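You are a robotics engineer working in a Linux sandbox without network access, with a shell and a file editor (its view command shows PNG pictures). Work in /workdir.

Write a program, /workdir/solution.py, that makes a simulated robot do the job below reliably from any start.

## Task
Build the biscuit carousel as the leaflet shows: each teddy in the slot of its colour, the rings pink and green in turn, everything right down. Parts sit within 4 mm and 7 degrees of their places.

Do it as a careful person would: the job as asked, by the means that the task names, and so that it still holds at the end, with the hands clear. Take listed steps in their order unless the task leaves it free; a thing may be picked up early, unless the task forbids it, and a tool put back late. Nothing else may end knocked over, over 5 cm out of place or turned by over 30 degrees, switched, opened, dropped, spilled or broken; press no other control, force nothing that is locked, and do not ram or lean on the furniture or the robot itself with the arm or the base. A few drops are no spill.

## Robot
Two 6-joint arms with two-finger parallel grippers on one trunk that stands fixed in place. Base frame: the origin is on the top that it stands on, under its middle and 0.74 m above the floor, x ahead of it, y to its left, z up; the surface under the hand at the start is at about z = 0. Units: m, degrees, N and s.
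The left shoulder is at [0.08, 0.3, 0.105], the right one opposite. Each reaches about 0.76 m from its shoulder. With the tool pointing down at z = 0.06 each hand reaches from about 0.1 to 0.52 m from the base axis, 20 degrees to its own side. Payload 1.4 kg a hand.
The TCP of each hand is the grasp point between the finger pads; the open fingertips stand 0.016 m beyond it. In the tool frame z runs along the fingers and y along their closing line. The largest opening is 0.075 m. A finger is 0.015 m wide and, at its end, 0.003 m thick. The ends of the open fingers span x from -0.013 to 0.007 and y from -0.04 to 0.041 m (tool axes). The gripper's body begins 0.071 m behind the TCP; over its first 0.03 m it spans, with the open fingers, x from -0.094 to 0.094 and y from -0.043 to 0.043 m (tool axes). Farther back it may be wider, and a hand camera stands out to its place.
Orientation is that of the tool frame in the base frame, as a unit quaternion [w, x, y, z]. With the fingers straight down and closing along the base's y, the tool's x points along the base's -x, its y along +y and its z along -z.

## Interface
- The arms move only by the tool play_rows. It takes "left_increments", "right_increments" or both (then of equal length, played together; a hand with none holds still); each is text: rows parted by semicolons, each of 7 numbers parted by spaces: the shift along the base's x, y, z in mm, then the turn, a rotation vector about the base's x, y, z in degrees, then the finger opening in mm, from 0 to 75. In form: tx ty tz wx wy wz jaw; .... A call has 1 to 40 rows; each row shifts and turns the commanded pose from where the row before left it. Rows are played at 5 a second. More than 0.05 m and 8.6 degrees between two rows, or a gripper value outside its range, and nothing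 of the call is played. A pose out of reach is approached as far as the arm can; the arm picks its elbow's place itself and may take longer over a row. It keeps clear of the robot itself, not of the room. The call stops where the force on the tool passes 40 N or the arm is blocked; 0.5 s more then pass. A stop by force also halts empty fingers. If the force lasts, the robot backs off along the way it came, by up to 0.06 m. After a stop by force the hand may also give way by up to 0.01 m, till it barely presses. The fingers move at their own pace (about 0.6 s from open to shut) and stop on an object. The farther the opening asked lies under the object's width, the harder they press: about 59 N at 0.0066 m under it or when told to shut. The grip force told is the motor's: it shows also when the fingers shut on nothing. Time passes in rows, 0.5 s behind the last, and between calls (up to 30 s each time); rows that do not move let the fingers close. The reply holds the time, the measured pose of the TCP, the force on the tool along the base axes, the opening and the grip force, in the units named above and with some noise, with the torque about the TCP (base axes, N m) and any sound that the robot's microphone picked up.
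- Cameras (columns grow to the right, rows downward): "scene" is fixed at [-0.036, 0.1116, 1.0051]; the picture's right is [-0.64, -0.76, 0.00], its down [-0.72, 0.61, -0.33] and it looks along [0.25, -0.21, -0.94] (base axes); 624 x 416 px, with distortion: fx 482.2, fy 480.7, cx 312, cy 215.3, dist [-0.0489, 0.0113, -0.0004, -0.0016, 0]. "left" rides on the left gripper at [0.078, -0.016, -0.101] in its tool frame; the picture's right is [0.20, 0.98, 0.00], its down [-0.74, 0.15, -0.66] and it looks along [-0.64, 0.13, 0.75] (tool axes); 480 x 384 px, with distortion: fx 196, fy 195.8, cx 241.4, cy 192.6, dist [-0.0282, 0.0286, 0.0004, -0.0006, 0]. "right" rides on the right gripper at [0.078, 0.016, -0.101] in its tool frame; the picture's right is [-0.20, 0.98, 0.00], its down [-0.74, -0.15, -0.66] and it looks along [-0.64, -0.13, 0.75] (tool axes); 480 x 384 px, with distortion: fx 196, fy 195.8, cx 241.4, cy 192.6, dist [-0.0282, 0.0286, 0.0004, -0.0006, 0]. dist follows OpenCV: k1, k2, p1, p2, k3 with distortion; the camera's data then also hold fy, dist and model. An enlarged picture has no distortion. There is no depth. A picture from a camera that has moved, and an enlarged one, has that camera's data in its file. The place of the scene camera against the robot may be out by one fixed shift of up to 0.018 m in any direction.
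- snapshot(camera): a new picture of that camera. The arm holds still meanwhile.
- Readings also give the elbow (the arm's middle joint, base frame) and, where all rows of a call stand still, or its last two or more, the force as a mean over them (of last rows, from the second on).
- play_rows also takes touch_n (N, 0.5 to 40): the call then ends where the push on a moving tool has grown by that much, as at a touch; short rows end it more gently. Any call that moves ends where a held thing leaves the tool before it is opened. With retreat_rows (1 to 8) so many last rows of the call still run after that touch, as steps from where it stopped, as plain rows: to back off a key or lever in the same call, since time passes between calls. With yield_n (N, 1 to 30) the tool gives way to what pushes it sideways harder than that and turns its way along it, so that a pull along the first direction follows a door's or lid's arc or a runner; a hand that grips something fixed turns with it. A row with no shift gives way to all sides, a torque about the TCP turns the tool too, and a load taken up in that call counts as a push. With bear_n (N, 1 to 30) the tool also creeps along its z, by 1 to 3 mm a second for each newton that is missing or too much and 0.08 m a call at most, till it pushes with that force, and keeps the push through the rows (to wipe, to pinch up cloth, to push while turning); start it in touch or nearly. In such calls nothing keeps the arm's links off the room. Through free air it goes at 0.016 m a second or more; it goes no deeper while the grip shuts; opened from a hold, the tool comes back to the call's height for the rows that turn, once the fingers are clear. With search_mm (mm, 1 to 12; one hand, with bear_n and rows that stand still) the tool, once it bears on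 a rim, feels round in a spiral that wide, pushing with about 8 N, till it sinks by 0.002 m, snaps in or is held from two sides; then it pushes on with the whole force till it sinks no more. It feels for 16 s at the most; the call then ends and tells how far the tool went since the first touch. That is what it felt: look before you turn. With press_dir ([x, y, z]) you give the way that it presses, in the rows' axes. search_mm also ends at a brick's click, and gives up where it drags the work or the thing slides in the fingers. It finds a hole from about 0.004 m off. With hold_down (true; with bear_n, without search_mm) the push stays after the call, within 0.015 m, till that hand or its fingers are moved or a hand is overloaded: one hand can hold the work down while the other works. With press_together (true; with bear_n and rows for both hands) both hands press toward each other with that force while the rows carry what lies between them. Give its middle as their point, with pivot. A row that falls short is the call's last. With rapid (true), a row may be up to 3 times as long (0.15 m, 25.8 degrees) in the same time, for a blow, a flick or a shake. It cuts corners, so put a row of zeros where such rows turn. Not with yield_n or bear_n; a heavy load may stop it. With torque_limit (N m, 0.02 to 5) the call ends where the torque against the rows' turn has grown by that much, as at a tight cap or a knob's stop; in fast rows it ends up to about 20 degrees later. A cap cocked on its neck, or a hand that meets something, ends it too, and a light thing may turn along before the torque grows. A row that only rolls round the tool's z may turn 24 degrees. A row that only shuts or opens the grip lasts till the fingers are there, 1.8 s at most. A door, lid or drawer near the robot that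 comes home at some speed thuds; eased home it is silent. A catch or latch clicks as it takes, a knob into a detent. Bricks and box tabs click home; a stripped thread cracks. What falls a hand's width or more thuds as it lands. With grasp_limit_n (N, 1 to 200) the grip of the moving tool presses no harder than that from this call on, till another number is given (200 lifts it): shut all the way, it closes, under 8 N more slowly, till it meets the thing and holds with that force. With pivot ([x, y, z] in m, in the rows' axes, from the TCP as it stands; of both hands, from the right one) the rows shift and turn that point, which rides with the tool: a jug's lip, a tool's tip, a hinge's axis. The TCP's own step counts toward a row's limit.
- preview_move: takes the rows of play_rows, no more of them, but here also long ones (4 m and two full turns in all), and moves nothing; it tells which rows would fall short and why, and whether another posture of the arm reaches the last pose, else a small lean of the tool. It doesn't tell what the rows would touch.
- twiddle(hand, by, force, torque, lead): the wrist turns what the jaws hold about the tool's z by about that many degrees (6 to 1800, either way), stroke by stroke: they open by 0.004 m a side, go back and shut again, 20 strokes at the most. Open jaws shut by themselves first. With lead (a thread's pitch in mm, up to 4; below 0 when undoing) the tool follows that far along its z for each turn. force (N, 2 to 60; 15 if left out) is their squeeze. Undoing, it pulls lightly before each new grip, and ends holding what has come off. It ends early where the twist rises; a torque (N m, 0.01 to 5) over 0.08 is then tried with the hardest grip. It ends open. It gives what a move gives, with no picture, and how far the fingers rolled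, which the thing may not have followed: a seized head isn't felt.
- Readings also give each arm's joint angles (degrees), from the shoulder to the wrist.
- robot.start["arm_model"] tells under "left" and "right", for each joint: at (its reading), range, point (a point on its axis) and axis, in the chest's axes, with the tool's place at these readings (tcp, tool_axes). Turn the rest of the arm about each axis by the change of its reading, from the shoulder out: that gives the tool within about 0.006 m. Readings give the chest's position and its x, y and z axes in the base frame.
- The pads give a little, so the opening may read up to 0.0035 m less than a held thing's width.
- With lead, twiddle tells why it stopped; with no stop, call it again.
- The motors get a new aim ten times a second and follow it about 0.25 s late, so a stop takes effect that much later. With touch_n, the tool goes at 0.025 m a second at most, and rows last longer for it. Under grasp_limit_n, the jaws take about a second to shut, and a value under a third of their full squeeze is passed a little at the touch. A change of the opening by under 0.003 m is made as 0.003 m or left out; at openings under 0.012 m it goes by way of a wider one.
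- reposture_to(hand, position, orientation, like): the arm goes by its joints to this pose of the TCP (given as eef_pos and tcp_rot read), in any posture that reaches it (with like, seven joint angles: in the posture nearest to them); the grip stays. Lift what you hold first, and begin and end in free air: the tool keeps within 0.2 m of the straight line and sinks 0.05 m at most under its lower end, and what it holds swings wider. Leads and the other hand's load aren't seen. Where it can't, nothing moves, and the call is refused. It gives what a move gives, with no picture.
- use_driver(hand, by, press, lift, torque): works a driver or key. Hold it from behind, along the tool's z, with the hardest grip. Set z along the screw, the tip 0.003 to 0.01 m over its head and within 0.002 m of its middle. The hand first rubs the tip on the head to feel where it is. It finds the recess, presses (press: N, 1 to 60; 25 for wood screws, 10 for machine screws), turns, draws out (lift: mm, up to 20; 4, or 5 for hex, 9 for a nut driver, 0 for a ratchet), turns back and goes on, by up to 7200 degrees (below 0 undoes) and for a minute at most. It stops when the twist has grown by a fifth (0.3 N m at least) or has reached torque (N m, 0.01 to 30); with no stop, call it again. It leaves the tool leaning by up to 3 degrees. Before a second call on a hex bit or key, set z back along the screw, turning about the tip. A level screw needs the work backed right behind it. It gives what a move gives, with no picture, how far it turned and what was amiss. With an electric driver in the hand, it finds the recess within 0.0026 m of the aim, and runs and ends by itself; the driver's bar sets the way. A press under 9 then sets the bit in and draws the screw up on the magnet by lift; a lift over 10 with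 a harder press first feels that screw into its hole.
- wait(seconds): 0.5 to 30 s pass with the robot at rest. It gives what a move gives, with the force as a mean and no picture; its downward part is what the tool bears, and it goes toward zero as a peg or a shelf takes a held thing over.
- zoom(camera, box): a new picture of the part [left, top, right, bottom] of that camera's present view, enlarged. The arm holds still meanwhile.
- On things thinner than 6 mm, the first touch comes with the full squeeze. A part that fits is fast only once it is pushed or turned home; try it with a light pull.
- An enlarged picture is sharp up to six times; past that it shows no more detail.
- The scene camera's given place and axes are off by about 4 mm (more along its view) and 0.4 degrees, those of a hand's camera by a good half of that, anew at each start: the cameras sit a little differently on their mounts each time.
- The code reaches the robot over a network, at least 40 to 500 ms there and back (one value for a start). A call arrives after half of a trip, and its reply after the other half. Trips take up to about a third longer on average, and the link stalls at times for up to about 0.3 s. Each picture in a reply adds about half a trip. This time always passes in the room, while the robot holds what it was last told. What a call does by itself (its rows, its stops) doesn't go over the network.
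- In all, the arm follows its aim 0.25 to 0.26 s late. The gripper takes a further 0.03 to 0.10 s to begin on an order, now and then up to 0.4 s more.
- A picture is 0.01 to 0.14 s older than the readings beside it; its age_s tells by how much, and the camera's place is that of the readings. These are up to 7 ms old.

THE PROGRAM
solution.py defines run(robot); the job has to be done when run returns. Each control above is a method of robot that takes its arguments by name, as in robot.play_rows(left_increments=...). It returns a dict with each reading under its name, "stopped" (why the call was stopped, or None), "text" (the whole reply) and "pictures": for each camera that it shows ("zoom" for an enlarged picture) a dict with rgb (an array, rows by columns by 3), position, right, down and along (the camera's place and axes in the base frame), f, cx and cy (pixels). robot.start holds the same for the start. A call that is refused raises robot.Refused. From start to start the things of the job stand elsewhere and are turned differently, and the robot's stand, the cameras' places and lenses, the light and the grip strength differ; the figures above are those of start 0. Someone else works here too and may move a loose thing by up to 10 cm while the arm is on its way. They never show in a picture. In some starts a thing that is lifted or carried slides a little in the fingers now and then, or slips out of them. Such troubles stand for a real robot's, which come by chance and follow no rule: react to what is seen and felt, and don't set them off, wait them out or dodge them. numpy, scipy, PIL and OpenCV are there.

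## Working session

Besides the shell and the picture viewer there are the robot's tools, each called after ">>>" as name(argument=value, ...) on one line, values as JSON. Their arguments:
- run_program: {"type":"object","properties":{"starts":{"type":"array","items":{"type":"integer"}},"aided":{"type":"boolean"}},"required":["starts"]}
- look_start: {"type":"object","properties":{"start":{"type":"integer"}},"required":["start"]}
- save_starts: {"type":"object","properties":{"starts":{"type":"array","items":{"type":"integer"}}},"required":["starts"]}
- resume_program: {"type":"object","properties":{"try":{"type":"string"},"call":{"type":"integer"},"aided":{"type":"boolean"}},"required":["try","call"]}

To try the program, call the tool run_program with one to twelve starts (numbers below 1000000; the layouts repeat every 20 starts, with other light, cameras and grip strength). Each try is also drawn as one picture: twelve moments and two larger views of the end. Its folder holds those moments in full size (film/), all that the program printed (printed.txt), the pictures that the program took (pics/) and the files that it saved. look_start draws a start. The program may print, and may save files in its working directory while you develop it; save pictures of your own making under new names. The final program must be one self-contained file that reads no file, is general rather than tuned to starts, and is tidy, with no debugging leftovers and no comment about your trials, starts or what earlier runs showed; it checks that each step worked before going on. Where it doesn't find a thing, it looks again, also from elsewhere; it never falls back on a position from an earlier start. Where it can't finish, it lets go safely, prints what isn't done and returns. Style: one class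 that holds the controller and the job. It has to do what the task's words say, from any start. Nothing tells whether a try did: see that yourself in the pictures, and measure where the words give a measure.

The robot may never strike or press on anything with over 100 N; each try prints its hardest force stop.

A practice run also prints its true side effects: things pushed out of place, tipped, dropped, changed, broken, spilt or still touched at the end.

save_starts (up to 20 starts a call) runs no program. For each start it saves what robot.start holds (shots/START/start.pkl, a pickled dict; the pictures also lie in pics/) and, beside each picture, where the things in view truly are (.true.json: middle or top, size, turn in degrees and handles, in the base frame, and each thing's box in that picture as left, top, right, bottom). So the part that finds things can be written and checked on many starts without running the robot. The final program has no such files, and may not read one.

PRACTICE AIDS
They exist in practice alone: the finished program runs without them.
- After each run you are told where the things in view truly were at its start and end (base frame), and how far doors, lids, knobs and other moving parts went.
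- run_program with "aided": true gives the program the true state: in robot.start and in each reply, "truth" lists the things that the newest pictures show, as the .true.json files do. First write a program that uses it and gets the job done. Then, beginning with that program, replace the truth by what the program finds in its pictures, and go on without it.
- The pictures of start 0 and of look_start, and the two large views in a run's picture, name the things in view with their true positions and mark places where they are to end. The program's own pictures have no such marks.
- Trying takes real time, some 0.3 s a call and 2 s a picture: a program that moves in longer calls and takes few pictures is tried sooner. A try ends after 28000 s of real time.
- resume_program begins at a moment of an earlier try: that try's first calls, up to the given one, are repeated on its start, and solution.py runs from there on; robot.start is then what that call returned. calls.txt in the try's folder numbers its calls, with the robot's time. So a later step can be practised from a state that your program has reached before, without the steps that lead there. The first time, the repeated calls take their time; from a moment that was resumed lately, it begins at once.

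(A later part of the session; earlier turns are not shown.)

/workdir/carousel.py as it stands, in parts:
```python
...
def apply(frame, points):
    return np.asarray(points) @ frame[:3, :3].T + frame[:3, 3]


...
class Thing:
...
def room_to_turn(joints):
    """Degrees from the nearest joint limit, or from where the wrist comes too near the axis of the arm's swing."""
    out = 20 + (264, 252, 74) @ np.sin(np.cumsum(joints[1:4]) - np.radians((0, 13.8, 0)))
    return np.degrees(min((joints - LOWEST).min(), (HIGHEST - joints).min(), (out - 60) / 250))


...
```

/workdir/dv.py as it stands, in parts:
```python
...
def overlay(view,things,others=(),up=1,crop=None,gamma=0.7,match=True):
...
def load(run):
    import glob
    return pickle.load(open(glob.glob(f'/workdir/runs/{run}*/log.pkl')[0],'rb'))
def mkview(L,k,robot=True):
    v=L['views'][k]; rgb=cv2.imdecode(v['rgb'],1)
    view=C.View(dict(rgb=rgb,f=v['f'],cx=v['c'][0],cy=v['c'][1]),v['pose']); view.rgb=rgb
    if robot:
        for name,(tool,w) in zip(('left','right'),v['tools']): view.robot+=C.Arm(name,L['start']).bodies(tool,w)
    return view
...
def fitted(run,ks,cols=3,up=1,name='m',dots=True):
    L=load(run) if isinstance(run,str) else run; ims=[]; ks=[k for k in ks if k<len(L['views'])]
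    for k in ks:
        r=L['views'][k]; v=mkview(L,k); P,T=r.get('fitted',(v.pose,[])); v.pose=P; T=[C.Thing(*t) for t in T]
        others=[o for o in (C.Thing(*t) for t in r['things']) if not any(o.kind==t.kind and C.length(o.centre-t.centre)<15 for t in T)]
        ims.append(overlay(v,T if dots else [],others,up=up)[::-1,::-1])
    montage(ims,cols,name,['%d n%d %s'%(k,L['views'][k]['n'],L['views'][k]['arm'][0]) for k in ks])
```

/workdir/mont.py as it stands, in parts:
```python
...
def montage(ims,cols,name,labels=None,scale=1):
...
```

```bash
cd /workdir; sed -n '120,222p' runs/042_start19/dev.txt | grep -v "^     [gT]\|stock v[0-9]*$" | cut -c1-230
```

```text
[252 t508]  INSPECT [0.8 0.5]
[252 t508] checkpoint
[252 t508] PLAN pink ring right cost 9 tilt 12 width 41 short 0 posts 3
[255 t514]  locate v107 ring like 0.98 [ 116.  -106.4    8.4] moved [-2.5  1.3  0.3  0.1 -0.2  0. ] TRUE [ 260. -248.   36.] yaw 13.0 tilt 0
[257 t517]  locate v108 ring like 0.99 [ 115.4 -106.     8.9] moved [-0.6  0.5  0.5  0.2  0.  -0. ] TRUE [ 260. -248.   36.] yaw 13.0 tilt 0
[260 t520]  locate v109 ring like 0.99 [ 116.3 -106.9    8.9] moved [ 0.9 -0.9  0.   0.1 -0.   0. ] TRUE [ 260. -248.   36.] yaw 13.0 tilt 0
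[262 t524]  held width 38.6 force 10.8 steps 1
[266 t530]  sight v110 ring 0.91/229 0.89/287; part [ 1.2  0.2 -0.2 -0.3  0.   0.2] base [-0.9  0.8 -0.7  0.  -0.1  0.1] TRUE [ 261. -249.   68.] yaw 157.0 tilt 0
[266 t530]    above [ 0.8  0.9 52.7]
[269 t532]  sight v112 ring 0.87/230 0.89/284; part [ 0.1 -0.  -0.   0.1  0.   0. ] base [-1.1  0.2 -0.9 -0.1 -0.2 -0.1] TRUE [ 261. -249.   68.] yaw 157.0 tilt 0
[269 t532]    above [ 0.6  0.2 45.9]
[277 t541]  sight v114 ring 0.84/208 0.92/266; part [ 0.2  0.   0.   0.3  0.1 -0.9] base [-2.1  0.2 -1.1 -0.   0.1 -0.1] TRUE [ 261. -249.   68.] yaw 157.0 tilt 0
[277 t541]    above [ 0.3 -0.5 -0.1]
[281 t546]  sight v116 ring 0.92/274 0.87/298; part [-0.3 -0.2 -0.5  1.  -0.3  0.4] base [-0.5 -0.1 -0.6 -0.   0.1  0. ] TRUE [ 261. -249.   68.] yaw 157.0 tilt 0
[281 t546]  INSPECT [0.2 1.1]
[281 t546] checkpoint
[281 t546] PLAN purple teddy right cost 14 tilt 24 width 10 short 0 posts 3
[286 t560]  locate v118 teddy like 0.76 [401.5 -83.1  38.6] moved [ 2.6  4.1 -0.5  0.   1.2 -0.9] TRUE [401. -85.  42.] yaw -90.0 tilt 0
[288 t563]  locate v119 teddy like 0.76 [401.  -83.1  38.8] moved [ 0.2  0.3  0.2 -0.3 -0.3  0.3] TRUE [401. -85.  42.] yaw -90.0 tilt 0
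[291 t566]  locate v120 teddy like 0.63 [400.6 -83.3  39.2] moved [-0.3  0.4  0.3 -0.   0.1 -0.2] TRUE [401. -85.  42.] yaw -90.0 tilt 0
[293 t570]  held width 9.5 force 19.3 steps 1
[298 t580]  sight v121 teddy 0.60/298 0.85/250; part [ 0.7  0.3 -1.8 -0.7 -2.2 -0.9] base [-2.5 -0.  -0.3  0.1  0.1  0. ] TRUE [ 320. -248.   78.] yaw -88.0 tilt 1
[298 t580]    above [ 1.4  0.7 32.5]
[301 t582]  sight v123 teddy 0.61/292 0.86/241; part [-0.9 -0.9  0.  -0.1 -0.6 -0.6] base [-2.3  0.3 -0.4  0.2  0.1  0. ] TRUE [ 318. -247.   67.] yaw -89.0 tilt 1
[301 t582]    above [-0.5  1.5 21.3]
[308 t588]  sight v125 teddy 0.62/282 0.83/207; part [ 0.4 -1.1 -0.5  0.8  0.5  0.8] base [-2.5 -0.6 -1.2  0.1 -0.  -0. ] TRUE [ 318. -247.   47.] yaw -89.0 tilt 2
[308 t588]    above [0.1 0.4 1.7]
[312 t592]  sight v127 teddy 0.59/406 0.85/224; part [-1.8 -0.7  0.3  0.2 -0.7 -1.7] base [-2.1  0.  -0.3  0.   0.1  0. ] TRUE [ 318. -247.   47.] yaw -89.0 tilt 0
[312 t592]  INSPECT [1.  1.9]
[312 t592] checkpoint
[312 t592] PLAN green teddy left cost 13 tilt 58 width 10 short 0 posts 2
[317 t601]  locate v129 teddy like 0.66 [403.3  93.4  41. ] moved [-2.7  1.8  1.   0.7 -0.5  0.3] TRUE [401.  95.  42.] yaw -90.0 tilt 0
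[319 t606]  locate v130 teddy like 0.70 [401.7  94.3  41.4] moved [ 0.6  1.1  0.3 -0.9  0.6 -0.5] TRUE [401.  95.  42.] yaw -90.0 tilt 0
[322 t609]  locate v131 teddy like 0.64 [401.6  93.8  41.8] moved [-0.4  0.2  0.4  0.2 -0.2 -0. ] TRUE [401.  95.  42.] yaw -90.0 tilt 0
[324 t612]  held width 9.7 force 12.4 steps 1
[328 t620]  sight v132 teddy 0.74/300 0.81/215; part [ 0.7 -1.2 -1.7 -0.2  0.2  0.1] base [-4.8  0.8 -0.5 -0.1  0.1  0.2] TRUE [ 204. -248.   72.] yaw -88.0 tilt 1
[328 t620]    above [ 5.5  4.3 26.3]
[331 t622] MOVEBASE [-5.1  1.1 -0.7 -0.   0.   0.2] TRUE [ 256. -249.   65.] yaw -88.0 tilt 0
[331 t622]  sight v134 teddy 0.71/296 0.85/227; part [ 0.5 -0.5  0.1  0.1  0.2  0.2] base [ 0.   0.  -0.7 -0.   0.   0. ] TRUE [ 198. -252.   63.] yaw -88.0 tilt 0
[331 t622]    above [-0.3  0.2 16.6]
[340 t630]  sight v136 teddy 0.66/271 0.81/226; part [ 0.7 -0.3 -0.6 -0.4 -0.7 -0.1] base [ 0.1  0.8 -0.2 -0.7 -0.6  0.2] TRUE [ 198. -252.   47.] yaw -88.0 tilt 1
[340 t630]    above [-0.4 -0.2  1.1]
[342 t634] PLAN green teddy left cost 15 tilt 58 width 10 short 0 posts 3
[346 t644]  locate v138 teddy like 0.75 [ 197.3 -253.3   44.4] moved [-3.3  0.1  2.7 -0.6 -1.7 -0.6] TRUE [ 198. -252.   47.] yaw -88.0 tilt 0
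[348 t648]  locate v139 teddy like 0.73 [ 198.8 -252.2   45.5] moved [ 0.6 -0.9  1.   1.   0.7  0.2] TRUE [ 198. -252.   47.] yaw -88.0 tilt 0
[351 t651]  locate v140 teddy like 0.71 [ 198.4 -253.2   45.3] moved [-1.   0.3 -0.2 -0.2 -0.1  0. ] TRUE [ 198. -252.   47.] yaw -88.0 tilt 0
[354 t656]  held width 9.2 force 19.5 steps 1
[359 t664]  sight v141 teddy 0.70/296 0.84/237; part [-0.4 -0.9 -2.3 -0.5  0.2  0.3] base [-2.2 -0.7 -0.7  0.1  0.1 -0. ] TRUE [ 195. -244.   72.] yaw -88.0 tilt 0
[359 t664]    above [-1.4  8.1 26.1]
[362 t666]  sight v143 teddy 0.70/289 0.85/201; part [ 0.1 -0.2 -0.3 -0.   0.3 -0. ] base [-2.4 -0.5 -0.5 -0.   0.1 -0.1] TRUE [ 196. -253.   66.] yaw -88.0 tilt 1
[362 t666]    above [-0.8 -1.1 20.1]
[368 t672]  sight v145 teddy 0.77/280 0.84/211; part [ 0.2  0.5  0.5 -0.1  0.4 -0.6] base [-0.9 -2.1 -1.4  0.  -0.2  0.8] TRUE [ 197. -254.   57.] yaw -88.0 tilt 2
[368 t672]    above [-0.7 -0.2 10.8]
[371 t674]  sight v147 teddy 0.74/293 0.84/183; part [ 0.5 -0.3 -0.4  0.2 -0.3  0.4] base [-0.6 -1.5  0.2 -0.1  0.   0.7] TRUE [ 197. -255.   75.] yaw -88.0 tilt 2
[371 t674]    above [ 0.6 -1.8 29.1]
[374 t676]  sight v149 teddy 0.72/295 0.82/207; part [ 0.2 -0.4  0.4  0.1  0.2  0. ] base [-0.8 -1.6 -0.6 -0.   0.1  0.7] TRUE [ 199. -253.   69.] yaw -87.0 tilt 1
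[374 t676]    above [ 1.7  0.6 22.8]
[381 t682]  sight v151 teddy 0.71/249 0.82/218; part [ 1.5 -0.5 -1.4 -0.4 -0.2 -0.1] base [-1.1 -0.6  0.3 -0.7 -0.6  0.8] TRUE [ 197. -254.   47.] yaw -87.0 tilt 1
[381 t682]    above [-0.6  0.6  0.8]
[383 t686] PLAN green teddy right cost 20 tilt 0 width 36 short 0 posts 3
[388 t699]  locate v153 teddy like 0.19 [ 196.7 -249.8   43.7] moved [0. 0. 0. 0. 0. 0.] TRUE [ 203. -254.   47.] yaw -87.0 tilt 7
Trying again: the green teddy is not where it was.
[388 t699] RECOVER [('left', 'None', 0.0, 74.8), ('right', 'None', 0.0, 48.4)]
```

```bash
cd /workdir; export OMP_NUM_THREADS=1 OPENBLAS_NUM_THREADS=1; python3 - <<'EOF'
import numpy as np,cv2,dv
import carousel as C
L=dv.load('042_start19')
dv.fitted(L,[151,152,153],cols=3)
for e in L['log'][381:389]:
    r=e['r']; print(e['name'],list(e['kw'])[0],len(str(list(e['kw'].values())[0]).split(';')),r.get('left_eef_pos'),r.get('right_eef_pos'),r.get('left_force'),r.get('right_force'),[ (t['centre'],t['tilt']) for t in r.get('truth',[]) if 'teddy' in t['name'] and t['centre'][0]<0.25])
EOF
```

```text
play_rows left_increments 1 [0.194, -0.2492, 0.0626] [0.2442, -0.3527, 0.2588] [0.7, 0.2, 1.7] [0.2, -1.3, -0.5] [([0.196, -0.254, 0.047], 0)]
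play_rows left_increments 7 [0.1963, -0.2492, 0.1054] [0.2442, -0.3527, 0.2588] [-0.3, -0.5, -1.6] [-0.4, 0.0, 0.2] [([0.197, -0.254, 0.047], 0)]
play_rows left_increments 1 [0.1954, -0.2492, 0.1074] [0.2442, -0.3527, 0.2587] [-0.2, -0.4, -1.5] [-0.6, -0.7, 0.6] [([0.203, -0.254, 0.047], 7)]
play_rows left_increments 16 [0.1391, -0.1356, 0.2712] [0.2444, -0.3527, 0.2587] [0.0, 3.6, -3.8] [-0.5, 0.4, 0.2] [([0.203, -0.254, 0.047], 7)]
play_rows right_increments 1 [0.1384, -0.1358, 0.2715] [0.2445, -0.3519, 0.2586] [0.1, 2.2, -2.2] [0.0, -1.1, -0.3] [([0.203, -0.254, 0.047], 7)]
play_rows right_increments 24 [0.1381, -0.136, 0.2717] [0.1991, -0.2461, 0.1197] [-0.5, 2.2, -1.6] [-0.4, -0.4, 0.0] [([0.203, -0.254, 0.047], 7)]
zoom camera 1 None None None None [([0.203, -0.254, 0.047], 7)]
play_rows left_increments 1 [0.1381, -0.136, 0.2718] [0.1991, -0.2457, 0.1197] [-0.2, 2.3, -1.4] [0.4, -1.9, 0.3] [([0.203, -0.254, 0.047], 7)]
```

View /workdir/v/m.png

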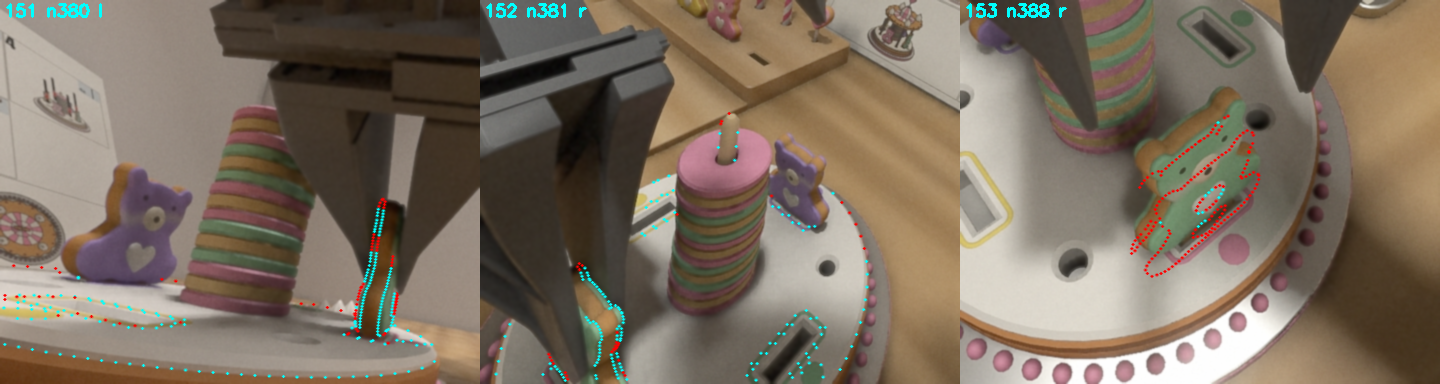

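```bash
cd /workdir; sed -n '160,215p' runs/042_start23/dev.txt | grep -v "stock v[0-9]*$" | cut -c1-210
```

```text
[293 t517]  sight v120 teddy 0.76/178 0.88/158; part [ 0.4  0.5 -0.5  0.5 -0.2 -0.1] base [-0.5  0.4 -2.1  0.1  0.1 -0. ] TRUE [ 303. -163.   69.] yaw -173.0 tilt 1
[293 t517]    above [ 0.1 -0.3 21.8]
     g[-0.3  2.1 -3.8] miss [ 1.4  1.  -3.3] Fz 1.4 sq 10.4
     g[-1.6 -0.5  3.3] miss [ 0.1 -0.8  2.4] Fz 0.6 sq 10.5
     g[ 0.2  0.5 -2.4] miss [-3.8  3.  -5.9] Fz 0.5 sq 9.8
     g[ 3.1 -2.2  5.9] miss [-0.8  3.6 -5.3] Fz -2.3 sq 10.5
     T[ 0.3 -2.6 -1.8] miss [-0.3 -0.2  1.9] Fz 0.8 sq 10.2
     T[ 0.  -0.  -6.4] miss [ 1.4 -2.   3.3] Fz 2.2 sq 10.5
     T[-2.1  3.1 -7.8] miss [ 0.7 -2.3 -1.6] Fz 0.7 sq 10.4
     T[ 0.2  1.1 -1.9] miss [-0.2 -1.7  1.2] Fz 0.0 sq 10.2
[303 t528]  sight v122 teddy 0.62/138 0.87/147; part [-0.1  0.7 -1.2  0.7  0.1 -0.2] base [-0.9  2.1 -1.1  0.3  0.3 -0.3] TRUE [ 303. -163.   47.] yaw -173.0 tilt 1
[303 t528]    above [0.5 0.1 0. ]
[307 t531]  sight v124 teddy 0.73/191 0.86/152; part [ 0.6  0.9 -1.8  0.3  0.9  0.1] base [-0.5  1.1 -1.2  0.3  0.2  0.1] TRUE [ 303. -163.   47.] yaw -173.0 tilt 0
[307 t531]  INSPECT [1.  0.6]
[307 t531] checkpoint
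[307 t531] PLAN yellow teddy left cost 13 tilt 58 width 10 short 0 posts 3
[311 t550]  locate v126 teddy like 0.71 [347.3 189.2  41.8] moved [-2.1  1.   1.9 -3.2 -0.8  0.1] TRUE [345. 191.  43.] yaw -89.0 tilt 5
[313 t556]  locate v127 teddy like 0.67 [346.5 189.7  40.3] moved [ 0.9  2.6 -1.4  3.  -0.7 -0.2] TRUE [347. 191.  42.] yaw -89.0 tilt 0
Trying again: the left arm did not get where it was sent.
[315 t559] RECOVER [('left', 'None', 27.5, 26.3), ('right', 'None', 0.1, 74.9)]
[326 t583] PLAN yellow teddy left cost 13 tilt 45 width 10 short 0 posts 3
[330 t595]  locate v128 teddy like 0.67 [350.5 184.7  40.9] moved [-5.9 -3.9  0.8 -0.   1.5  1.8] TRUE [349. 185.  42.] yaw -88.0 tilt 0
[332 t599]  locate v129 teddy like 0.70 [348.6 184.8  40.8] moved [ 0.2  1.9 -0.1  0.2  0.2 -0.7] TRUE [349. 185.  42.] yaw -88.0 tilt 0
[335 t602]  locate v130 teddy like 0.65 [348.1 184.9  41.1] moved [0.1 0.6 0.3 0.1 0.  0.2] TRUE [349. 185.  42.] yaw -88.0 tilt 0
[337 t606]  held width 9.4 force 15.3 steps 1
[342 t618]  sight v131 teddy 0.72/227 0.76/178; part [ 0.1  0.6 -0.3 -2.6  0.5 -1.8] base [ 1.2  1.4 -1.2  0.1  0.1  0.9] TRUE [289. -50.  79.] yaw 6.0 tilt 1
[342 t618]    above [-2.6 -1.3 32.2]
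     g[  2.2   2.5 -11.2] miss [ 1.1 -0.8  0. ] Fz 0.8 sq 15.7
[345 t621]  sight v133 teddy 0.69/218 0.78/164; 0.71/217 0.79/163; part [ 0.1  0.  -0.3  0.7  0.9 -0. ] base [ 1.1  1.6 -0.7  0.   0.   0.8] TRUE [292. -49.  68.] yaw 4.0 tilt 1
[345 t621]    above [ 0.4 -1.4 20.7]
     g[-1.3  1.3 -2.8] miss [ 1.1 -1.5  0. ] Fz 1.2 sq 16.0
     g[-1.   1.2  0. ] miss [-1.6  5.1 -3.4] Fz -0.3 sq 15.7
     g[ 1.3 -4.4  3.4] miss [ 0.2 -0.7  1.8] Fz -1.6 sq 15.6
     T[-0.2  0.5 -8.8] miss [-0.6  1.  -0.5] Fz 1.9 sq 15.0
     T[ 0.7 -1.  -4. ] miss [-0.8  1.  -1.5] Fz 0.9 sq 15.4
     T[ 0.7 -0.7 -3.1] miss [-0.3  0.2 -0.6] Fz 0.3 sq 14.9
     T[ 0.1 -0.2 -2.9] miss [0.  0.6 1.5] Fz 1.5 sq 15.1
[354 t630]  sight v135 teddy 0.68/228 0.73/164; part [ 0.4  0.8  0.3 -1.9  1.1 -1.2] base [ 1.3  1.7 -1.5  0.  -0.1  0.8] TRUE [291. -47.  47.] yaw 5.0 tilt 2
[354 t630]    above [-1.3  1.8  0.3]
[358 t634]  sight v137 teddy 0.71/340 0.81/149; part [ 0.3  2.6 -0.3  0.5  1.1  1.9] base [ 1.2  1.4 -0.5  0.  -0.   0.8] TRUE [291. -47.  47.] yaw 5.0 tilt 0
[358 t634]  INSPECT [1.2 1.7]
[358 t634] checkpoint
[358 t634] PLAN pink teddy left cost 12 tilt 45 width 10 short 0 posts 3
[362 t650]  locate v139 teddy like 0.72 [351.  123.3  41.1] moved [-7.9  0.4  1.9  0.1  0.1 -0.6] TRUE [349. 124.  42.] yaw -90.0 tilt 0
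[364 t653]  locate v140 teddy like 0.36 [348.6 124.4  41.6] moved [ 1.4  2.1  0.5 -0.5 -0.6  2.4] TRUE [349. 124.  42.] yaw -90.0 tilt 0
Trying again: the left arm did not get where it was sent.
[366 t657] RECOVER [('left', 'None', 0.6, 23.4), ('right', 'None', 0.1, 74.9)]
[373 t676] PLAN pink teddy left cost 12 tilt 24 width 10 short 0 posts 3
[377 t690]  locate v141 teddy like 0.91 [350.4 123.3  39.3] moved [-1.4 -1.5 -2.3  0.4  0.4 -1.8] TRUE [349. 124.  42.] yaw -89.0 tilt 0
[379 t693]  locate v142 teddy like 0.89 [349.1 123.7  39.6] moved [ 0.4  1.3  0.3  0.1  0.1 -0.3] TRUE [349. 124.  42.] yaw -89.0 tilt 0
[382 t696]  locate v143 teddy like 0.86 [348.4 123.4  39.7] moved [-0.1  0.6  0.  -0.1 -0.3  0.1] TRUE [349. 124.  42.] yaw -89.0 tilt 0
[386 t702]  held width 9.5 force 14.8 steps 1
[390 t708]  sight v144 teddy 0.80/286 0.89/203; part [ 0.6 -0.3 -1.4 -0.5 -0.2 -0.1] base [ 0.6  0.5 -1.7  0.1  0.1  0.7] TRUE [ 240. -110.   72.] yaw -83.0 tilt 0
[390 t708]    above [-0.5  0.8 25.9]
     g[ 0.5 -1.1 -4.9] miss [ 0.3  1.3 -3.3] Fz 1.1 sq 14.8
[393 t710]  sight v146 teddy 0.82/281 0.88/178; part [-0.6  0.  -0.  -0.2 -0.  -0.3] base [ 0.5  0.5 -1.7  0.   0.1  0.7] TRUE [ 241. -111.   64.] yaw -83.0 tilt 0
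```

```bash
cd /workdir; export OMP_NUM_THREADS=1 OPENBLAS_NUM_THREADS=1; grep "PLAN" runs/042_start23/dev.txt | sed -n 6,14p | cut -c1-100; python3 - <<'EOF'
import numpy as np,cv2,dv
import carousel as C
L=dv.load('042_start23')
dv.raw(L,[124,125,126,127,128,139,140,141],cols=4,scale=0.75)
for i,e in enumerate(L['log'][306:327]):
    r=e['r']
    if e['name']=='play_rows': print(i+307,list(e['kw'])[0][:5],len(str(list(e['kw'].values())[0]).split(';')),r.get('left_eef_pos'),r.get('right_eef_pos'),r.get('left_force'),r['left_gripper_width'],r['left_grasp_force'],[ (tuple(int(1000*c) for c in t['centre']),t['tilt']) for t in r.get('truth',[]) if 'teddy' in t['name']])
EOF
```

```text
[227 t420] PLAN purple teddy right cost 13 tilt 45 width 10 short 0 posts 3
[258 t463] PLAN green teddy left cost 18 tilt 24 width 36 short 0 posts 3
[307 t531] PLAN yellow teddy left cost 13 tilt 58 width 10 short 0 posts 3
[326 t583] PLAN yellow teddy left cost 13 tilt 45 width 10 short 0 posts 3
[358 t634] PLAN pink teddy left cost 12 tilt 45 width 10 short 0 posts 3
[373 t676] PLAN pink teddy left cost 12 tilt 24 width 10 short 0 posts 3
[407 t724] PLAN red pole left cost 8 tilt 35 width 9 short 0 posts 3
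[436 t771] PLAN red pole left cost 7 tilt 35 width 9 short 0 posts 3
[466 t814] PLAN red pole left cost 8 tilt 35 width 9 short 0 posts 2
308 right 36 [0.3113, -0.1569, 0.0931] [0.2529, -0.2734, 0.2668] [-2.3, 3.4, -1.8] 0.0491 0.1 [((348, 131, 42), 0), ((303, -163, 47), 0), ((352, -100, 47), 6), ((347, 191, 42), 0)]
309 left_ 1 [0.3115, -0.157, 0.0931] [0.2529, -0.2734, 0.2667] [0.7, -0.6, 0.7] 0.0263 27.1 [((348, 131, 42), 0), ((302, -163, 48), 3), ((352, -100, 47), 6), ((347, 191, 42), 0)]
310 left_ 27 [0.3485, 0.1941, 0.1016] [0.2528, -0.2734, 0.2664] [0.0, 0.1, 1.4] 0.0263 27.5 [((348, 131, 42), 0), ((359, 174, 72), 36), ((355, -90, 52), 17), ((345, 191, 43), 5)]
312 left_ 19 [0.3529, 0.192, 0.1117] [0.2528, -0.2733, 0.2663] [-2.2, -1.2, -1.4] 0.0263 26.9 [((348, 131, 42), 0), ((348, 169, 76), 35), ((355, -90, 52), 17), ((347, 191, 42), 0)]
314 left_ 3 [0.3522, 0.1907, 0.1043] [0.2528, -0.2731, 0.2663] [-1.6, -0.9, -0.1] 0.0263 26.7 [((348, 130, 42), 0), ((346, 169, 69), 34), ((355, -90, 52), 17), ((347, 194, 44), 8)]
315 left_ 6 [0.3613, 0.1885, 0.0961] [0.2528, -0.2731, 0.2662] [-1.0, 9.1, 15.2] 0.0263 27.5 [((352, 123, 42), 6), ((354, 165, 66), 39), ((355, -90, 52), 17), ((349, 191, 45), 15)]
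316 left_ 1 [0.3507, 0.1913, 0.0631] [0.2528, -0.2731, 0.2662] [0.5, 0.5, 0.3] 0.0322 0.0 [((349, 124, 42), 0), ((355, 162, 54), 23), ((355, -90, 52), 17), ((349, 190, 47), 12)]
317 left_ 4 [0.3444, 0.191, 0.0616] [0.2528, -0.2731, 0.2661] [-0.3, 1.0, -0.8] 0.0322 0.2 [((349, 124, 42), 0), ((355, 162, 54), 23), ((355, -90, 52), 17), ((349, 190, 47), 12)]
318 left_ 4 [0.3405, 0.191, 0.0614] [0.2528, -0.273, 0.2661] [-1.1, 0.3, -2.1] 0.0322 0.2 [((349, 124, 42), 0), ((355, 161, 54), 22), ((355, -90, 52), 17), ((345, 189, 46), 12)]
319 left_ 4 [0.3411, 0.1905, 0.0602] [0.2528, -0.273, 0.2661] [-0.1, 0.0, -2.1] 0.0324 0.2 [((349, 124, 42), 0), ((355, 159, 55), 17), ((355, -90, 52), 17), ((346, 186, 44), 7)]
320 left_ 4 [0.3416, 0.1898, 0.0597] [0.2528, -0.273, 0.266] [1.0, 0.3, -1.1] 0.0324 0.7 [((349, 124, 42), 0), ((355, 158, 55), 14), ((355, -90, 52), 17), ((346, 185, 43), 6)]
321 left_ 4 [0.3425, 0.1913, 0.059] [0.2528, -0.273, 0.266] [-1.0, -1.0, -1.2] 0.0324 0.8 [((349, 124, 42), 0), ((355, 158, 55), 14), ((355, -90, 52), 17), ((346, 185, 43), 6)]
322 left_ 4 [0.3428, 0.1902, 0.0599] [0.2528, -0.273, 0.266] [0.1, -0.5, -2.1] 0.0324 0.6 [((349, 124, 42), 0), ((355, 158, 55), 14), ((355, -90, 52), 17), ((346, 185, 43), 6)]
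323 left_ 4 [0.3431, 0.19, 0.0591] [0.2528, -0.273, 0.2659] [-0.8, 0.3, -1.0] 0.0324 0.3 [((349, 124, 42), 0), ((355, 158, 55), 14), ((355, -90, 52), 17), ((346, 185, 43), 6)]
324 right 1 [0.3431, 0.19, 0.0591] [0.2528, -0.273, 0.2659] [0.6, 0.5, -0.9] 0.0322 0.4 [((349, 124, 42), 0), ((355, 158, 55), 14), ((355, -90, 52), 17), ((346, 185, 43), 6)]
325 left_ 32 [0.2269, 0.3998, 0.2152] [0.2528, -0.273, 0.2658] [1.7, 0.0, 1.3] 0.0322 0.0 [((349, 124, 42), 0), ((355, 158, 55), 14), ((355, -90, 52), 17), ((349, 185, 42), 0)]
326 right 18 [0.2268, 0.3999, 0.2151] [0.2464, -0.4, 0.2474] [-0.1, 0.2, 0.8] 0.0322 0.1 [((349, 124, 42), 0), ((355, 158, 55), 14), ((355, -90, 52), 17), ((349, 185, 42), 0)]
327 right 22 [0.2267, 0.4, 0.2151] [0.2371, -0.2064, 0.1847] [0.7, 0.0, 0.8] 0.0322 0.0 [((349, 124, 42), 0), ((355, 158, 55), 14), ((355, -90, 52), 17), ((349, 185, 42), 0)]
```

View /workdir/v/m.png

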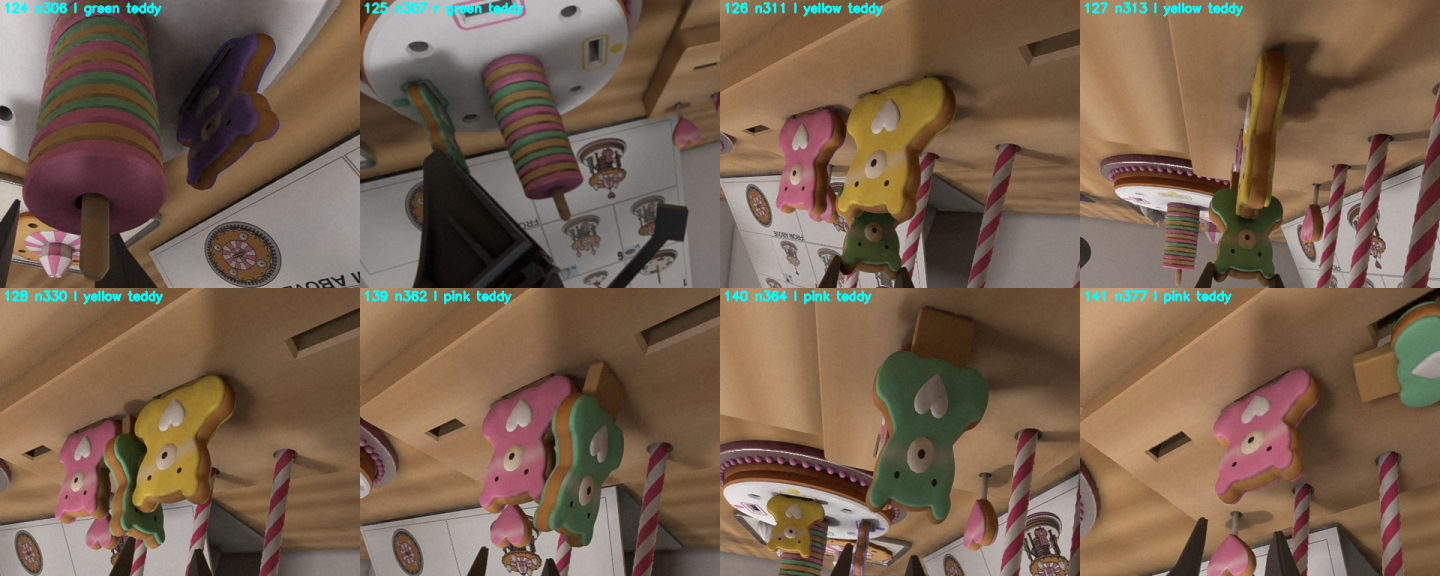

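```bash
cd /workdir; export OMP_NUM_THREADS=1 OPENBLAS_NUM_THREADS=1; python3 - <<'EOF'
import numpy as np,cv2,dv
import carousel as C
L=dv.load('042_start23')
for i,e in enumerate(L['log'][296:308]):
    r=e['r']
    if e['name']=='play_rows': print(i+297,list(e['kw'])[0][:5],len(str(list(e['kw'].values())[0]).split(';')),r.get('left_eef_pos'),r['left_joint angles'],r.get('left_force'),r['left_gripper_width'],[ (tuple(int(1000*c) for c in t['centre']),t['tilt']) for t in r.get('truth',[]) if 'teddy' in t['name'] and t['centre'][1]<0])
for m in L['moves']:
    if 299<=m['n']<=306: print(m['n'],m['arm'],np.degrees(m['q0']).round(1),np.degrees(m['path'][-1]).round(1),np.degrees(m['q']).round(1),C.room_to_turn(m['path'][-1]).round(1),m['touch'])
EOF
sed -n '143,159p' runs/042_start23/dev.txt | cut -c1-200
```

```text
297 left_ 4 [0.3107, -0.153, 0.0882] [59.7, 51.7, 0.0, 38.4, 69.7, 79.6, -24.8] [-4.0, 5.2, -2.3] 0.0362 [((303, -158, 60), 2), ((352, -100, 47), 6)]
298 left_ 2 [0.3085, -0.157, 0.0883] [60.0, 50.2, 0.0, 41.4, 67.0, 79.2, -24.6] [1.5, -1.1, 0.8] 0.0362 [((303, -161, 60), 2), ((352, -100, 47), 6)]
299 left_ 3 [0.3094, -0.1587, 0.0852] [60.1, 49.8, 0.0, 43.0, 65.3, 79.5, -24.8] [2.6, -2.4, 2.2] 0.0362 [((304, -163, 57), 1), ((352, -100, 47), 6)]
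300 left_ 4 [0.3077, -0.1578, 0.0758] [60.3, 48.8, 0.0, 46.9, 62.6, 79.6, -24.7] [2.9, -3.7, 0.7] 0.0362 [((303, -163, 47), 1), ((352, -100, 47), 6)]
301 left_ 2 [0.31, -0.1568, 0.0751] [60.0, 49.2, 0.0, 46.3, 63.0, 79.5, -24.8] [-1.5, 2.0, 0.0] 0.0362 [((303, -163, 47), 1), ((352, -100, 47), 6)]
304 left_ 1 [0.3101, -0.1565, 0.0743] [60.0, 49.4, 0.0, 46.1, 63.3, 79.5, -24.8] [-3.2, 2.0, -0.8] 0.0491 [((303, -163, 47), 0), ((352, -100, 47), 6)]
305 left_ 4 [0.3106, -0.1571, 0.0927] [59.9, 51.7, 0.0, 37.6, 69.6, 79.4, -24.9] [-3.5, 3.4, -2.1] 0.0491 [((303, -163, 47), 0), ((352, -100, 47), 6)]
308 right 36 [0.3113, -0.1569, 0.0931] [59.8, 51.7, 0.0, 37.5, 69.6, 79.4, -24.9] [-2.3, 3.4, -1.8] 0.0491 [((303, -163, 47), 0), ((352, -100, 47), 6)]
299 left [-60.   50.2  41.4  67.   10.8  24.5] [-60.2  49.9  43.3  65.5  10.5  24.8] [-60.1  49.8  43.   65.3  10.5  24.8] 19.3 True
300 left [-60.1  49.8  43.   65.3  10.5  24.8] [-60.2  48.9  46.3  63.6  10.5  24.8] [-60.3  48.7  47.   62.5  10.4  24.7] 22.3 True
301 left [-60.3  48.7  47.   62.5  10.4  24.7] [-59.8  49.1  46.7  62.9  10.5  24.8] [-60.   49.2  46.3  63.   10.5  24.8] 22.7 True
304 left [-59.9  49.6  45.6  63.6  10.6  24.8] [-59.8  56.5  22.7  79.6  10.6  24.8] [-59.9  49.6  45.6  63.6  10.6  24.8] -1.3 False
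305 left [-59.9  49.6  45.6  63.6  10.6  24.8] [-59.9  51.3  38.   69.6  10.6  24.8] [-59.9  51.8  37.4  69.6  10.5  24.8] 14.0 True
[275 t502]    above [ 2.5  3.9 29.4]
     g[-4.7 -3.3 -8.5] miss [-0.1  1.9 -0.9] Fz 0.7 sq 10.0
[278 t504] MOVEBASE [-5.1  0.3 -2.   0.1 -0.1 -0.3] TRUE [ 297. -106.   65.] yaw -84.0 tilt 0
[278 t504]  sight v114 teddy 0.64/193 0.83/144; part [ 1.   0.3 -1.7 -0.8 -1.9  0.1] base [-0.   0.  -2.   0.1 -0.1  0. ] TRUE [ 306. -162.   66.] yaw -173.0 tilt 2
[278 t504]    above [ 4.3  1.2 18.9]
     g[-2.  -1.2 -0.9] miss [-1.3 -0.5 -2.2] Fz 0.5 sq 10.1
     g[1.1 0.6 2.2] miss [0.7 1.1 0.4] Fz -1.0 sq 10.0
     g[-0.7 -1.2 -0.4] miss [1.6 1.7 0. ] Fz 1.1 sq 9.9
     g[-1.2 -1.6 -0. ] miss [-1.7  1.  -4.4] Fz -1.8 sq 10.3
     T[ 1.1 -0.5 -2.6] miss [ 0.4  0.1 -2.4] Fz 0.9 sq 10.7
     T[-0.4  0.3 -2.1] miss [ 0.  -1.4  4.1] Fz 1.4 sq 9.8
     T[ 0.2  1.9 -8.6] miss [ 0.2 -3.3  7.8] Fz 3.3 sq 10.6
[287 t513]  sight v116 teddy 0.74/146 0.86/147; part [-0.1  0.7 -0.5  0.9  1.  -0.6] base [-0.1  0.2 -2.   0.1  0.2 -0. ] TRUE [ 303. -164.   57.] yaw -173.0 tilt 0
[287 t513]    above [-0.3 -1.1 10.4]
[290 t515]  sight v118 teddy 0.74/186 0.87/158; 0.39/198 0.84/165; part [ 0.   0.1  0.5 -0.8 -0.3  0.4] base [-0.1  0.1 -2.3  0.3  0.2 -0.1] TRUE [ 303. -164.   73.] yaw -173.0 tilt 0
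[290 t515]    above [ 0.4 -0.8 25.5]
     g[-0.1  0.2 -4.5] miss [-0.2 -0.5  1. ] Fz 1.4 sq 10.4
```

```bash
cd /workdir; sed -n '/PLAN pink heart/,$p' runs/042_start26/dev.txt | grep -v "stock v[0-9]*$" | cut -c1-190 | head -120
```

```text
[658 t1059] PLAN pink heart left cost 12 tilt 45 width 8 short 0 posts 3
[664 t1076]  locate v241 heart like 0.71 [466.  108.9  38. ] moved [-1.4 -0.8 -3.   0.5  0.3  0.7] 
[666 t1080]  locate v242 heart like 0.62 [466.5 108.4  37.2] moved [-0.6 -0.1 -0.8  0.9  0.2 -2.6] 
[669 t1083]  locate v243 heart like 0.61 [466.2 108.5  36.8] moved [-0.1  0.4 -0.3  0.1  0.3  0.5] 
[671 t1086]  held width 7.4 force 29.6 steps 1
[675 t1092]  sight v244 heart 0.46/190 0.93/313; part [-2.5 -0.6  2.1 -0.2 -2.5 -0.1] base [-0.9 -0.8 -2.5  0.1  0.1 -0.1] 
[675 t1092]    above [ 2.  -3.  35.4]
     g[ -1.5   1.1 -11.9] miss [-1.   0.6 -2.8] Fz 0.3 sq 28.8
[678 t1095]  sight v246 heart 0.53/195 0.91/323; part [ 0.1 -0.6 -0.1  0.1 -0.2  0.4] base [-1.  -0.6 -2.4  0.1  0.1 -0.1] 
[678 t1095]    above [-1.5  0.5 20.1]
     g[ 1.  -0.3 -0.1] miss [-1.   0.4 -0.3] Fz 1.2 sq 28.9
     g[ 0.9 -0.5  0.4] miss [0.3 1.  0. ] Fz -2.0 sq 29.0
     g[-0.4 -0.7 -0.1] miss [-0.2 -0.5  1. ] Fz 0.5 sq 28.3
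     T[ 0.   0.4 -7.9] miss [0.2 0.5 4.7] Fz 2.8 sq 28.9
     T[ 0.3 -1.2 -9.1] miss [ 1.8 -3.2  7. ] Fz 5.0 sq 28.7
     T[ -2.4   5.  -11.2] miss [ 3.3 -6.  12.4] Fz 4.6 sq 29.0
[686 t1103]  sight v248 heart 0.46/190 0.90/315; part [ 0.6 -0.7 -1.  -0.3 -0.  -0.4] base [-0.6 -0.4 -2.8  0.   0.   0.1] 
[686 t1103]    above [ 0.6 -2.5 17.1]
[689 t1105]  sight v250 heart 0.52/192 0.94/324; part [ 0.5 -0.4 -0.2  0.  -0.4 -0.7] base [-0.7 -0.8 -2.5  0.2  0.  -0. ] 
[689 t1105]    above [-0.1  0.9 28.4]
     g[ 1.  -2.3 -5.1] miss [ 1.1  1.1 -0.6] Fz -2.6 sq 28.5
[692 t1108]  sight v252 heart 0.48/195 0.92/320; part [ 0.2 -1.3 -0.7 -0.3 -0.1  0.7] base [-0.9 -1.  -2.2  0.1  0.1 -0. ] 
[692 t1108]    above [ 0.5  1.6 22.6]
     g[ 0.7 -2.1 -2.6] miss [-0.9  0.1 -0.8] Fz -1.8 sq 28.5
     T[ 0.8  0.1 -6.2] miss [-0.6 -1.   4.3] Fz 2.3 sq 29.0
     T[ 1.2  1.3 -8.7] miss [-0.4 -1.9  8.1] Fz 3.2 sq 29.3
[697 t1112]  sight v254 heart 0.54/185 0.90/321; part [ 0.7 -0.6 -0.1 -0.2 -1.8 -0.3] base [-0.9 -0.8 -2.6  0.   0.1  0.1] 
[697 t1112]    above [-0.2 -2.4 16.8]
[700 t1114]  sight v256 heart 0.48/186 0.94/332; part [ 0.7 -0.5 -0.6 -0.1  1.2 -0.2] base [-0.7 -0.9 -2.6  0.1  0.1  0.1] 
[700 t1114]    above [-0.5  0.7 28.6]
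     g[ 1.  -2.  -5.3] miss [ 1.7 -0.7  0.1] Fz -2.9 sq 28.3
[703 t1116]  sight v258 heart 0.48/194 0.93/327; part [ 0.3 -0.4 -0.7  0.2  0.2  0.1] base [-1.  -1.  -2.5  0.   0.1  0.1] 
[703 t1116]    above [ 1.6  0.2 23.2]
     g[-3.9  0.7 -3.3] miss [-1.1 -0.1 -0.5] Fz 1.1 sq 28.7
     g[0.9 0.2 0.5] miss [ 0.3 -0.3 -0.3] Fz -1.3 sq 29.1
     T[-0.2  0.1 -6.6] miss [0.1 0.3 4.4] Fz 2.4 sq 29.2
     T[ 0.3 -0.9 -8.8] miss [-0.2 -1.3  7.8] Fz 5.9 sq 28.7
[709 t1122]  sight v260 heart 0.52/183 0.89/326; 0.50/181 0.91/325; part [ 0.6 -0.9  0.1 -0.6  0.1 -1.2] base [-1.1 -1.2 -3.1  0.3  0.1  0.2] 
[709 t1122]    above [-3.6  0.4 16.4]
[712 t1125]  sight v262 heart 0.48/188 0.90/321; 0.45/185 0.91/321; part [-0.6 -0.5 -1.7 -0.7  0.5  0.2] base [-1.1 -1.5 -2.3  0.1  0.1  0.2] 
[712 t1125]    above [-4.8  1.6 23.4]
     g[ 5.  -1.3 -0.5] miss [-1.   0.1  1.3] Fz -2.3 sq 28.6
[715 t1127]  sight v264 heart 0.49/185 0.93/331; part [ 1.2 -0.6  0.2 -0.5 -0.3 -1.1] base [-1.  -1.1 -2.4  0.1  0.1  0.2] 
[715 t1127]    above [-1.8  0.4 23.5]
     g[ 3.  -1.4 -3.5] miss [-1.1  0.6 -2.3] Fz -1.7 sq 28.7
     g[ 0.8 -0.5  2.3] miss [ 0.2  0.1 -2.6] Fz -3.0 sq 29.0
     T[-0.7  0.2 -4.5] miss [-0.3  0.5  4.2] Fz 3.9 sq 29.3
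     T[ 0.7 -1.  -8.6] miss [-1.2 -1.1  7.9] Fz 4.0 sq 29.0
[721 t1133]  sight v266 heart 0.48/191 0.89/320; part [ 0.6 -0.4 -0.1  0.6 -0.6 -1.2] base [-1.1 -1.2 -2.4  0.1  0.1  0.3] 
[721 t1133]    above [-0.7 -1.7 16.2]
Trying again: the pink heart does not go in.
[722 t1135] RECOVER [('left', 'pink heart', 28.3, 7.0), ('right', 'None', 0.2, 74.9)]
[724 t1144] PLAN pink heart left cost 11 tilt 40 width 8 short 0 posts 3
[728 t1152]  sight v268 heart 0.48/186 0.91/347; part [ 1.6 -1.3  0.3 -0.1 -2.4  1.5] base [-0.8 -0.9 -2.4  0.2  0.   0.3] 
[728 t1152]    above [ 0.2  2.3 28. ]
     g[-0.2 -4.3 -4.6] miss [-1.  -0.6  0.5] Fz -1.1 sq 29.0
[731 t1155]  sight v270 heart 0.43/196 0.90/351; part [ 0.5 -1.1 -0.4  0.2  0.9 -0.3] base [-1.1 -1.2 -2.5  0.1  0.1  0.3] 
[731 t1155]    above [-1.9  1.  23.5]
     g[ 1.6  0.1 -3.7] miss [-1.1  0.  -1.4] Fz 1.8 sq 28.7
     g[0.8 0.1 1.4] miss [ 0.3  1.1 -0.6] Fz 1.0 sq 28.9
     g[-0.2 -1.2  0.6] miss [-1.4  1.7 -0.6] Fz -2.6 sq 29.5
     g[ 1.2 -1.5  0.6] miss [ 1.3 -1.9 -0.3] Fz -2.7 sq 28.3
     T[-1.2  1.9 -6.7] miss [-0.1 -2.6  2.5] Fz 3.5 sq 29.3
     T[ 0.3  4.2 -6.9] miss [ 1.  -2.9  6.4] Fz 4.8 sq 28.8
     T[ -1.2   2.6 -10.7] miss [ 2.4 -3.6 10.7] Fz 6.5 sq 28.7
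[740 t1164]  sight v272 heart 0.53/188 0.89/344; 0.54/183 0.90/344; part [ 0.9 -0.6 -1.3  0.2  4.   0.9] base [-1.1 -0.6 -3.3  0.2  0.1  0.4] 
[740 t1164]    above [ 1.5  3.4 15.6]
[743 t1166]  sight v274 heart 0.47/186 0.89/353; part [ 1.1 -0.6 -0.2 -0.5 -2.3 -0.8] base [-0.6 -0.5 -2.4  0.1  0.1  0.4] 
[743 t1166]    above [-0.4  6.3 19.7]
     g[ 1.1 -5.3  3.1] miss [-1.4  1.6 -4.7] Fz -2.8 sq 29.1
[746 t1168]  sight v276 heart 0.44/181 0.89/349; part [ 0.7 -0.8 -0.8  0.1  0.5  0. ] base [-1.  -0.9 -2.3  0.   0.1  0.4] 
[746 t1168]    above [-1.7  3.3 18.3]
     g[-0.7 -1.7  1.5] miss [-1.3  0.8 -2.5] Fz -1.7 sq 29.1
     g[ 0.8 -0.7  2.5] miss [-0.9 -0.1 -2.3] Fz -2.2 sq 29.1
     g[0.8 0.3 2.3] miss [-1.  -1.3  3.3] Fz -0.6 sq 28.7
     g[ 1.   1.1 -3.2] miss [ 0.4  1.6 -0.6] Fz 2.5 sq 29.4
     T[-0.5 -1.5 -6.4] miss [-0.   0.4  3.2] Fz 2.2 sq 29.0
     T[ 0.3 -1.  -7.6] miss [ 0.6 -1.   6.5] Fz 7.1 sq 29.1
     T[ -0.5   1.3 -10.9] miss [ 1.4 -3.7  9.8] Fz 7.5 sq 29.0
[755 t1178]  sight v278 heart 0.47/185 0.89/331; part [-0.  -0.6 -0.4 -0.9 -1.3  0.6] base [-1.3 -1.2 -3.4  0.2  0.2  0.3] 
[755 t1178]    above [-0.5 -2.3 15.3]
[758 t1180]  sight v280 heart 0.49/184 0.88/350; part [ 0.7 -0.4 -0.2 -0.2  0.5  0.7] base [-1.1 -1.6 -2.4  0.1  0.1  0.3] 
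[758 t1180]    above [ 0.4 -1.5 24. ]
     g[ 1.4  0.  -0.7] miss [ 1.7  0.9 -0.5] Fz -2.7 sq 28.5
[761 t1182]  sight v282 heart 0.44/189 0.88/341; part [ 0.9 -0.3 -0.8 -0.4  0.7 -0.4] base [-1.  -0.9 -2.4  0.1  0.2  0.4] 
[761 t1182]    above [ 1.3  2.  22.5]
     g[-0.4 -3.8 -2.5] miss [ 0.9  0.7 -4.7] Fz 1.0 sq 28.6
     g[-1.3 -0.3  4.7] miss [ 0.2 -1.8  1.9] Fz -0.2 sq 28.9
     g[-0.   1.7 -1.8] miss [-0.9 -0.9  4.6] Fz 1.8 sq 29.0
     g[ 1.4  0.5 -4.5] miss [-2.1  3.4 -1.9] Fz 0.9 sq 28.9
     T[ 1.5 -3.  -5.1] miss [0.2 0.6 3.1] Fz 0.8 sq 28.8
     T[ 0.  -1.3 -7.5] miss [ 0.7 -2.8  6.1] Fz 6.0 sq 28.2
     T[ -0.5   4.4 -10.5] miss [ 1.1 -4.9 11.2] Fz 4.9 sq 28.9
[770 t1192]  sight v284 heart 0.50/187 0.89/343; part [ 1.1 -0.6 -0.8 -0.2  1.8 -1.9] base [-0.9 -1.  -2.4  0.1  0.   0.4] 
[770 t1192]    above [ 0.7 -2.2 14.9]
[773 t1194]  sight v286 heart 0.45/181 0.90/341; 0.48/181 0.90/340; part [-0.1 -0.5  0.9 -0.4 -5.5  0.9] base [-0.9 -0.9 -2.6  0.2  0.1  0.4] 
[773 t1194]    above [ 1.  -3.8 30.8]
     g[-0.1 -0.6 -6.7] miss [ 0.3 -1.7 -0.4] Fz -2.7 sq 28.6
[776 t1197]  sight v288 heart 0.40/187 0.91/354; part [ 0.2 -1.1 -0.2  1.3  0.9  0.4] base [-1.2 -1.2 -2.7  0.2  0.   0.4] 
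[776 t1197]    above [-0.8 -0.3 22.7]
     g[-0.6 -0.1 -2.8] miss [0.  1.1 2.3] Fz 2.6 sq 29.0
     g[ 0.1 -1.2 -2.3] miss [ 0.5  0.3 -3.5] Fz -2.8 sq 28.6
     g[-0.6 -0.   3.4] miss [-2.2  0.5  1.5] Fz -1.5 sq 29.0
     g[ 2.  -0.5 -1.5] miss [0.5 1.5 2.9] Fz 0.5 sq 29.0
     T[-0.  -1.6 -9.9] miss [-1.3  0.9  1.7] Fz 1.2 sq 28.6
     T[ 1.3 -0.8 -6.2] miss [-2.1  2.1  2.7] Fz 2.5 sq 28.9
     T[ 3.9 -3.6 -7.2] miss [-4.   3.9  4.2] Fz 2.8 sq 28.6
     T[ 5.6 -5.4 -9.7] miss [-6.9  7.8  4.3] Fz 3.1 sq 28.9
[786 t1208]  sight v290 heart 0.52/145 0.87/346; part [-0.2 -0.6 -0.  -0.8 -3.2  2.6] base [-1.7 -1.9 -3.1  0.3  0.2  0.2] 
[786 t1208]    above [-3.4  1.8  3.7]
[790 t1212]  sight v292 heart 0.18/266 0.87/349; part [ 0.4 -0.6  3.5 -8.  -9.8  6.4] base [-1.  -1.2 -2.6  0.2  0.2  0.3] 
[790 t1212]  INSPECT [ 6.1 14.3]
[794 t1216]  sight v295 heart 0.25/271 0.84/363; part [ -6.5  -3.2   9.1 -10.7   1.    0.8] base [ 1.4 -1.8 -0.4  0.1  0.   0.4] 
[794 t1216]  INSPECT [12.  10.9]
[799 t1225]  sight v298 heart 0.25/135 0.87/188; part [ 3.6  2.  -0.7  2.9 -8.  -5.5] base [-1.4 -1.6 -0.  -0.1  0.3  0.5] 
[799 t1225]  INSPECT [ 5.5 10.6]
Trying again: the pink heart does not sit in its seat.
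[799 t1225] RECOVER [('left', 'None', 0.1, 21.1), ('right', 'None', 0.2, 74.9)]
[837 t1334] stock v314 NO heart 0.55 0.27 [260.   5.] e999;
[859 t1396] stock v324 NO heart 0.58 0.28 [255.  -2.] e999; NO heart 0.54 0.13 [265. -10.] e999;
```

```bash
cd /workdir; export OMP_NUM_THREADS=1 OPENBLAS_NUM_THREADS=1; python3 - <<'EOF'
import numpy as np,cv2,dv
import carousel as C
from mont import montage
L=dv.load('042_start26'); ims=[];names=[]
for k in (246,247,254,255,292,293):
    r=L['views'][k]; v=dv.mkview(L,k); P,T=r['fitted']; v.pose=P; T=[C.Thing(*t) for t in T]
    c=C.apply(T[0].pose,(0,0,18.))
    for things in (T,[]):
        ims.append(dv.overlay(v,things,[],up=3,crop=(c,170))[::-1,::-1]); names.append('%d %s'%(k,r['arm'][0]))
montage(ims,4,'m',names)
EOF
```

```text
(no output)
```

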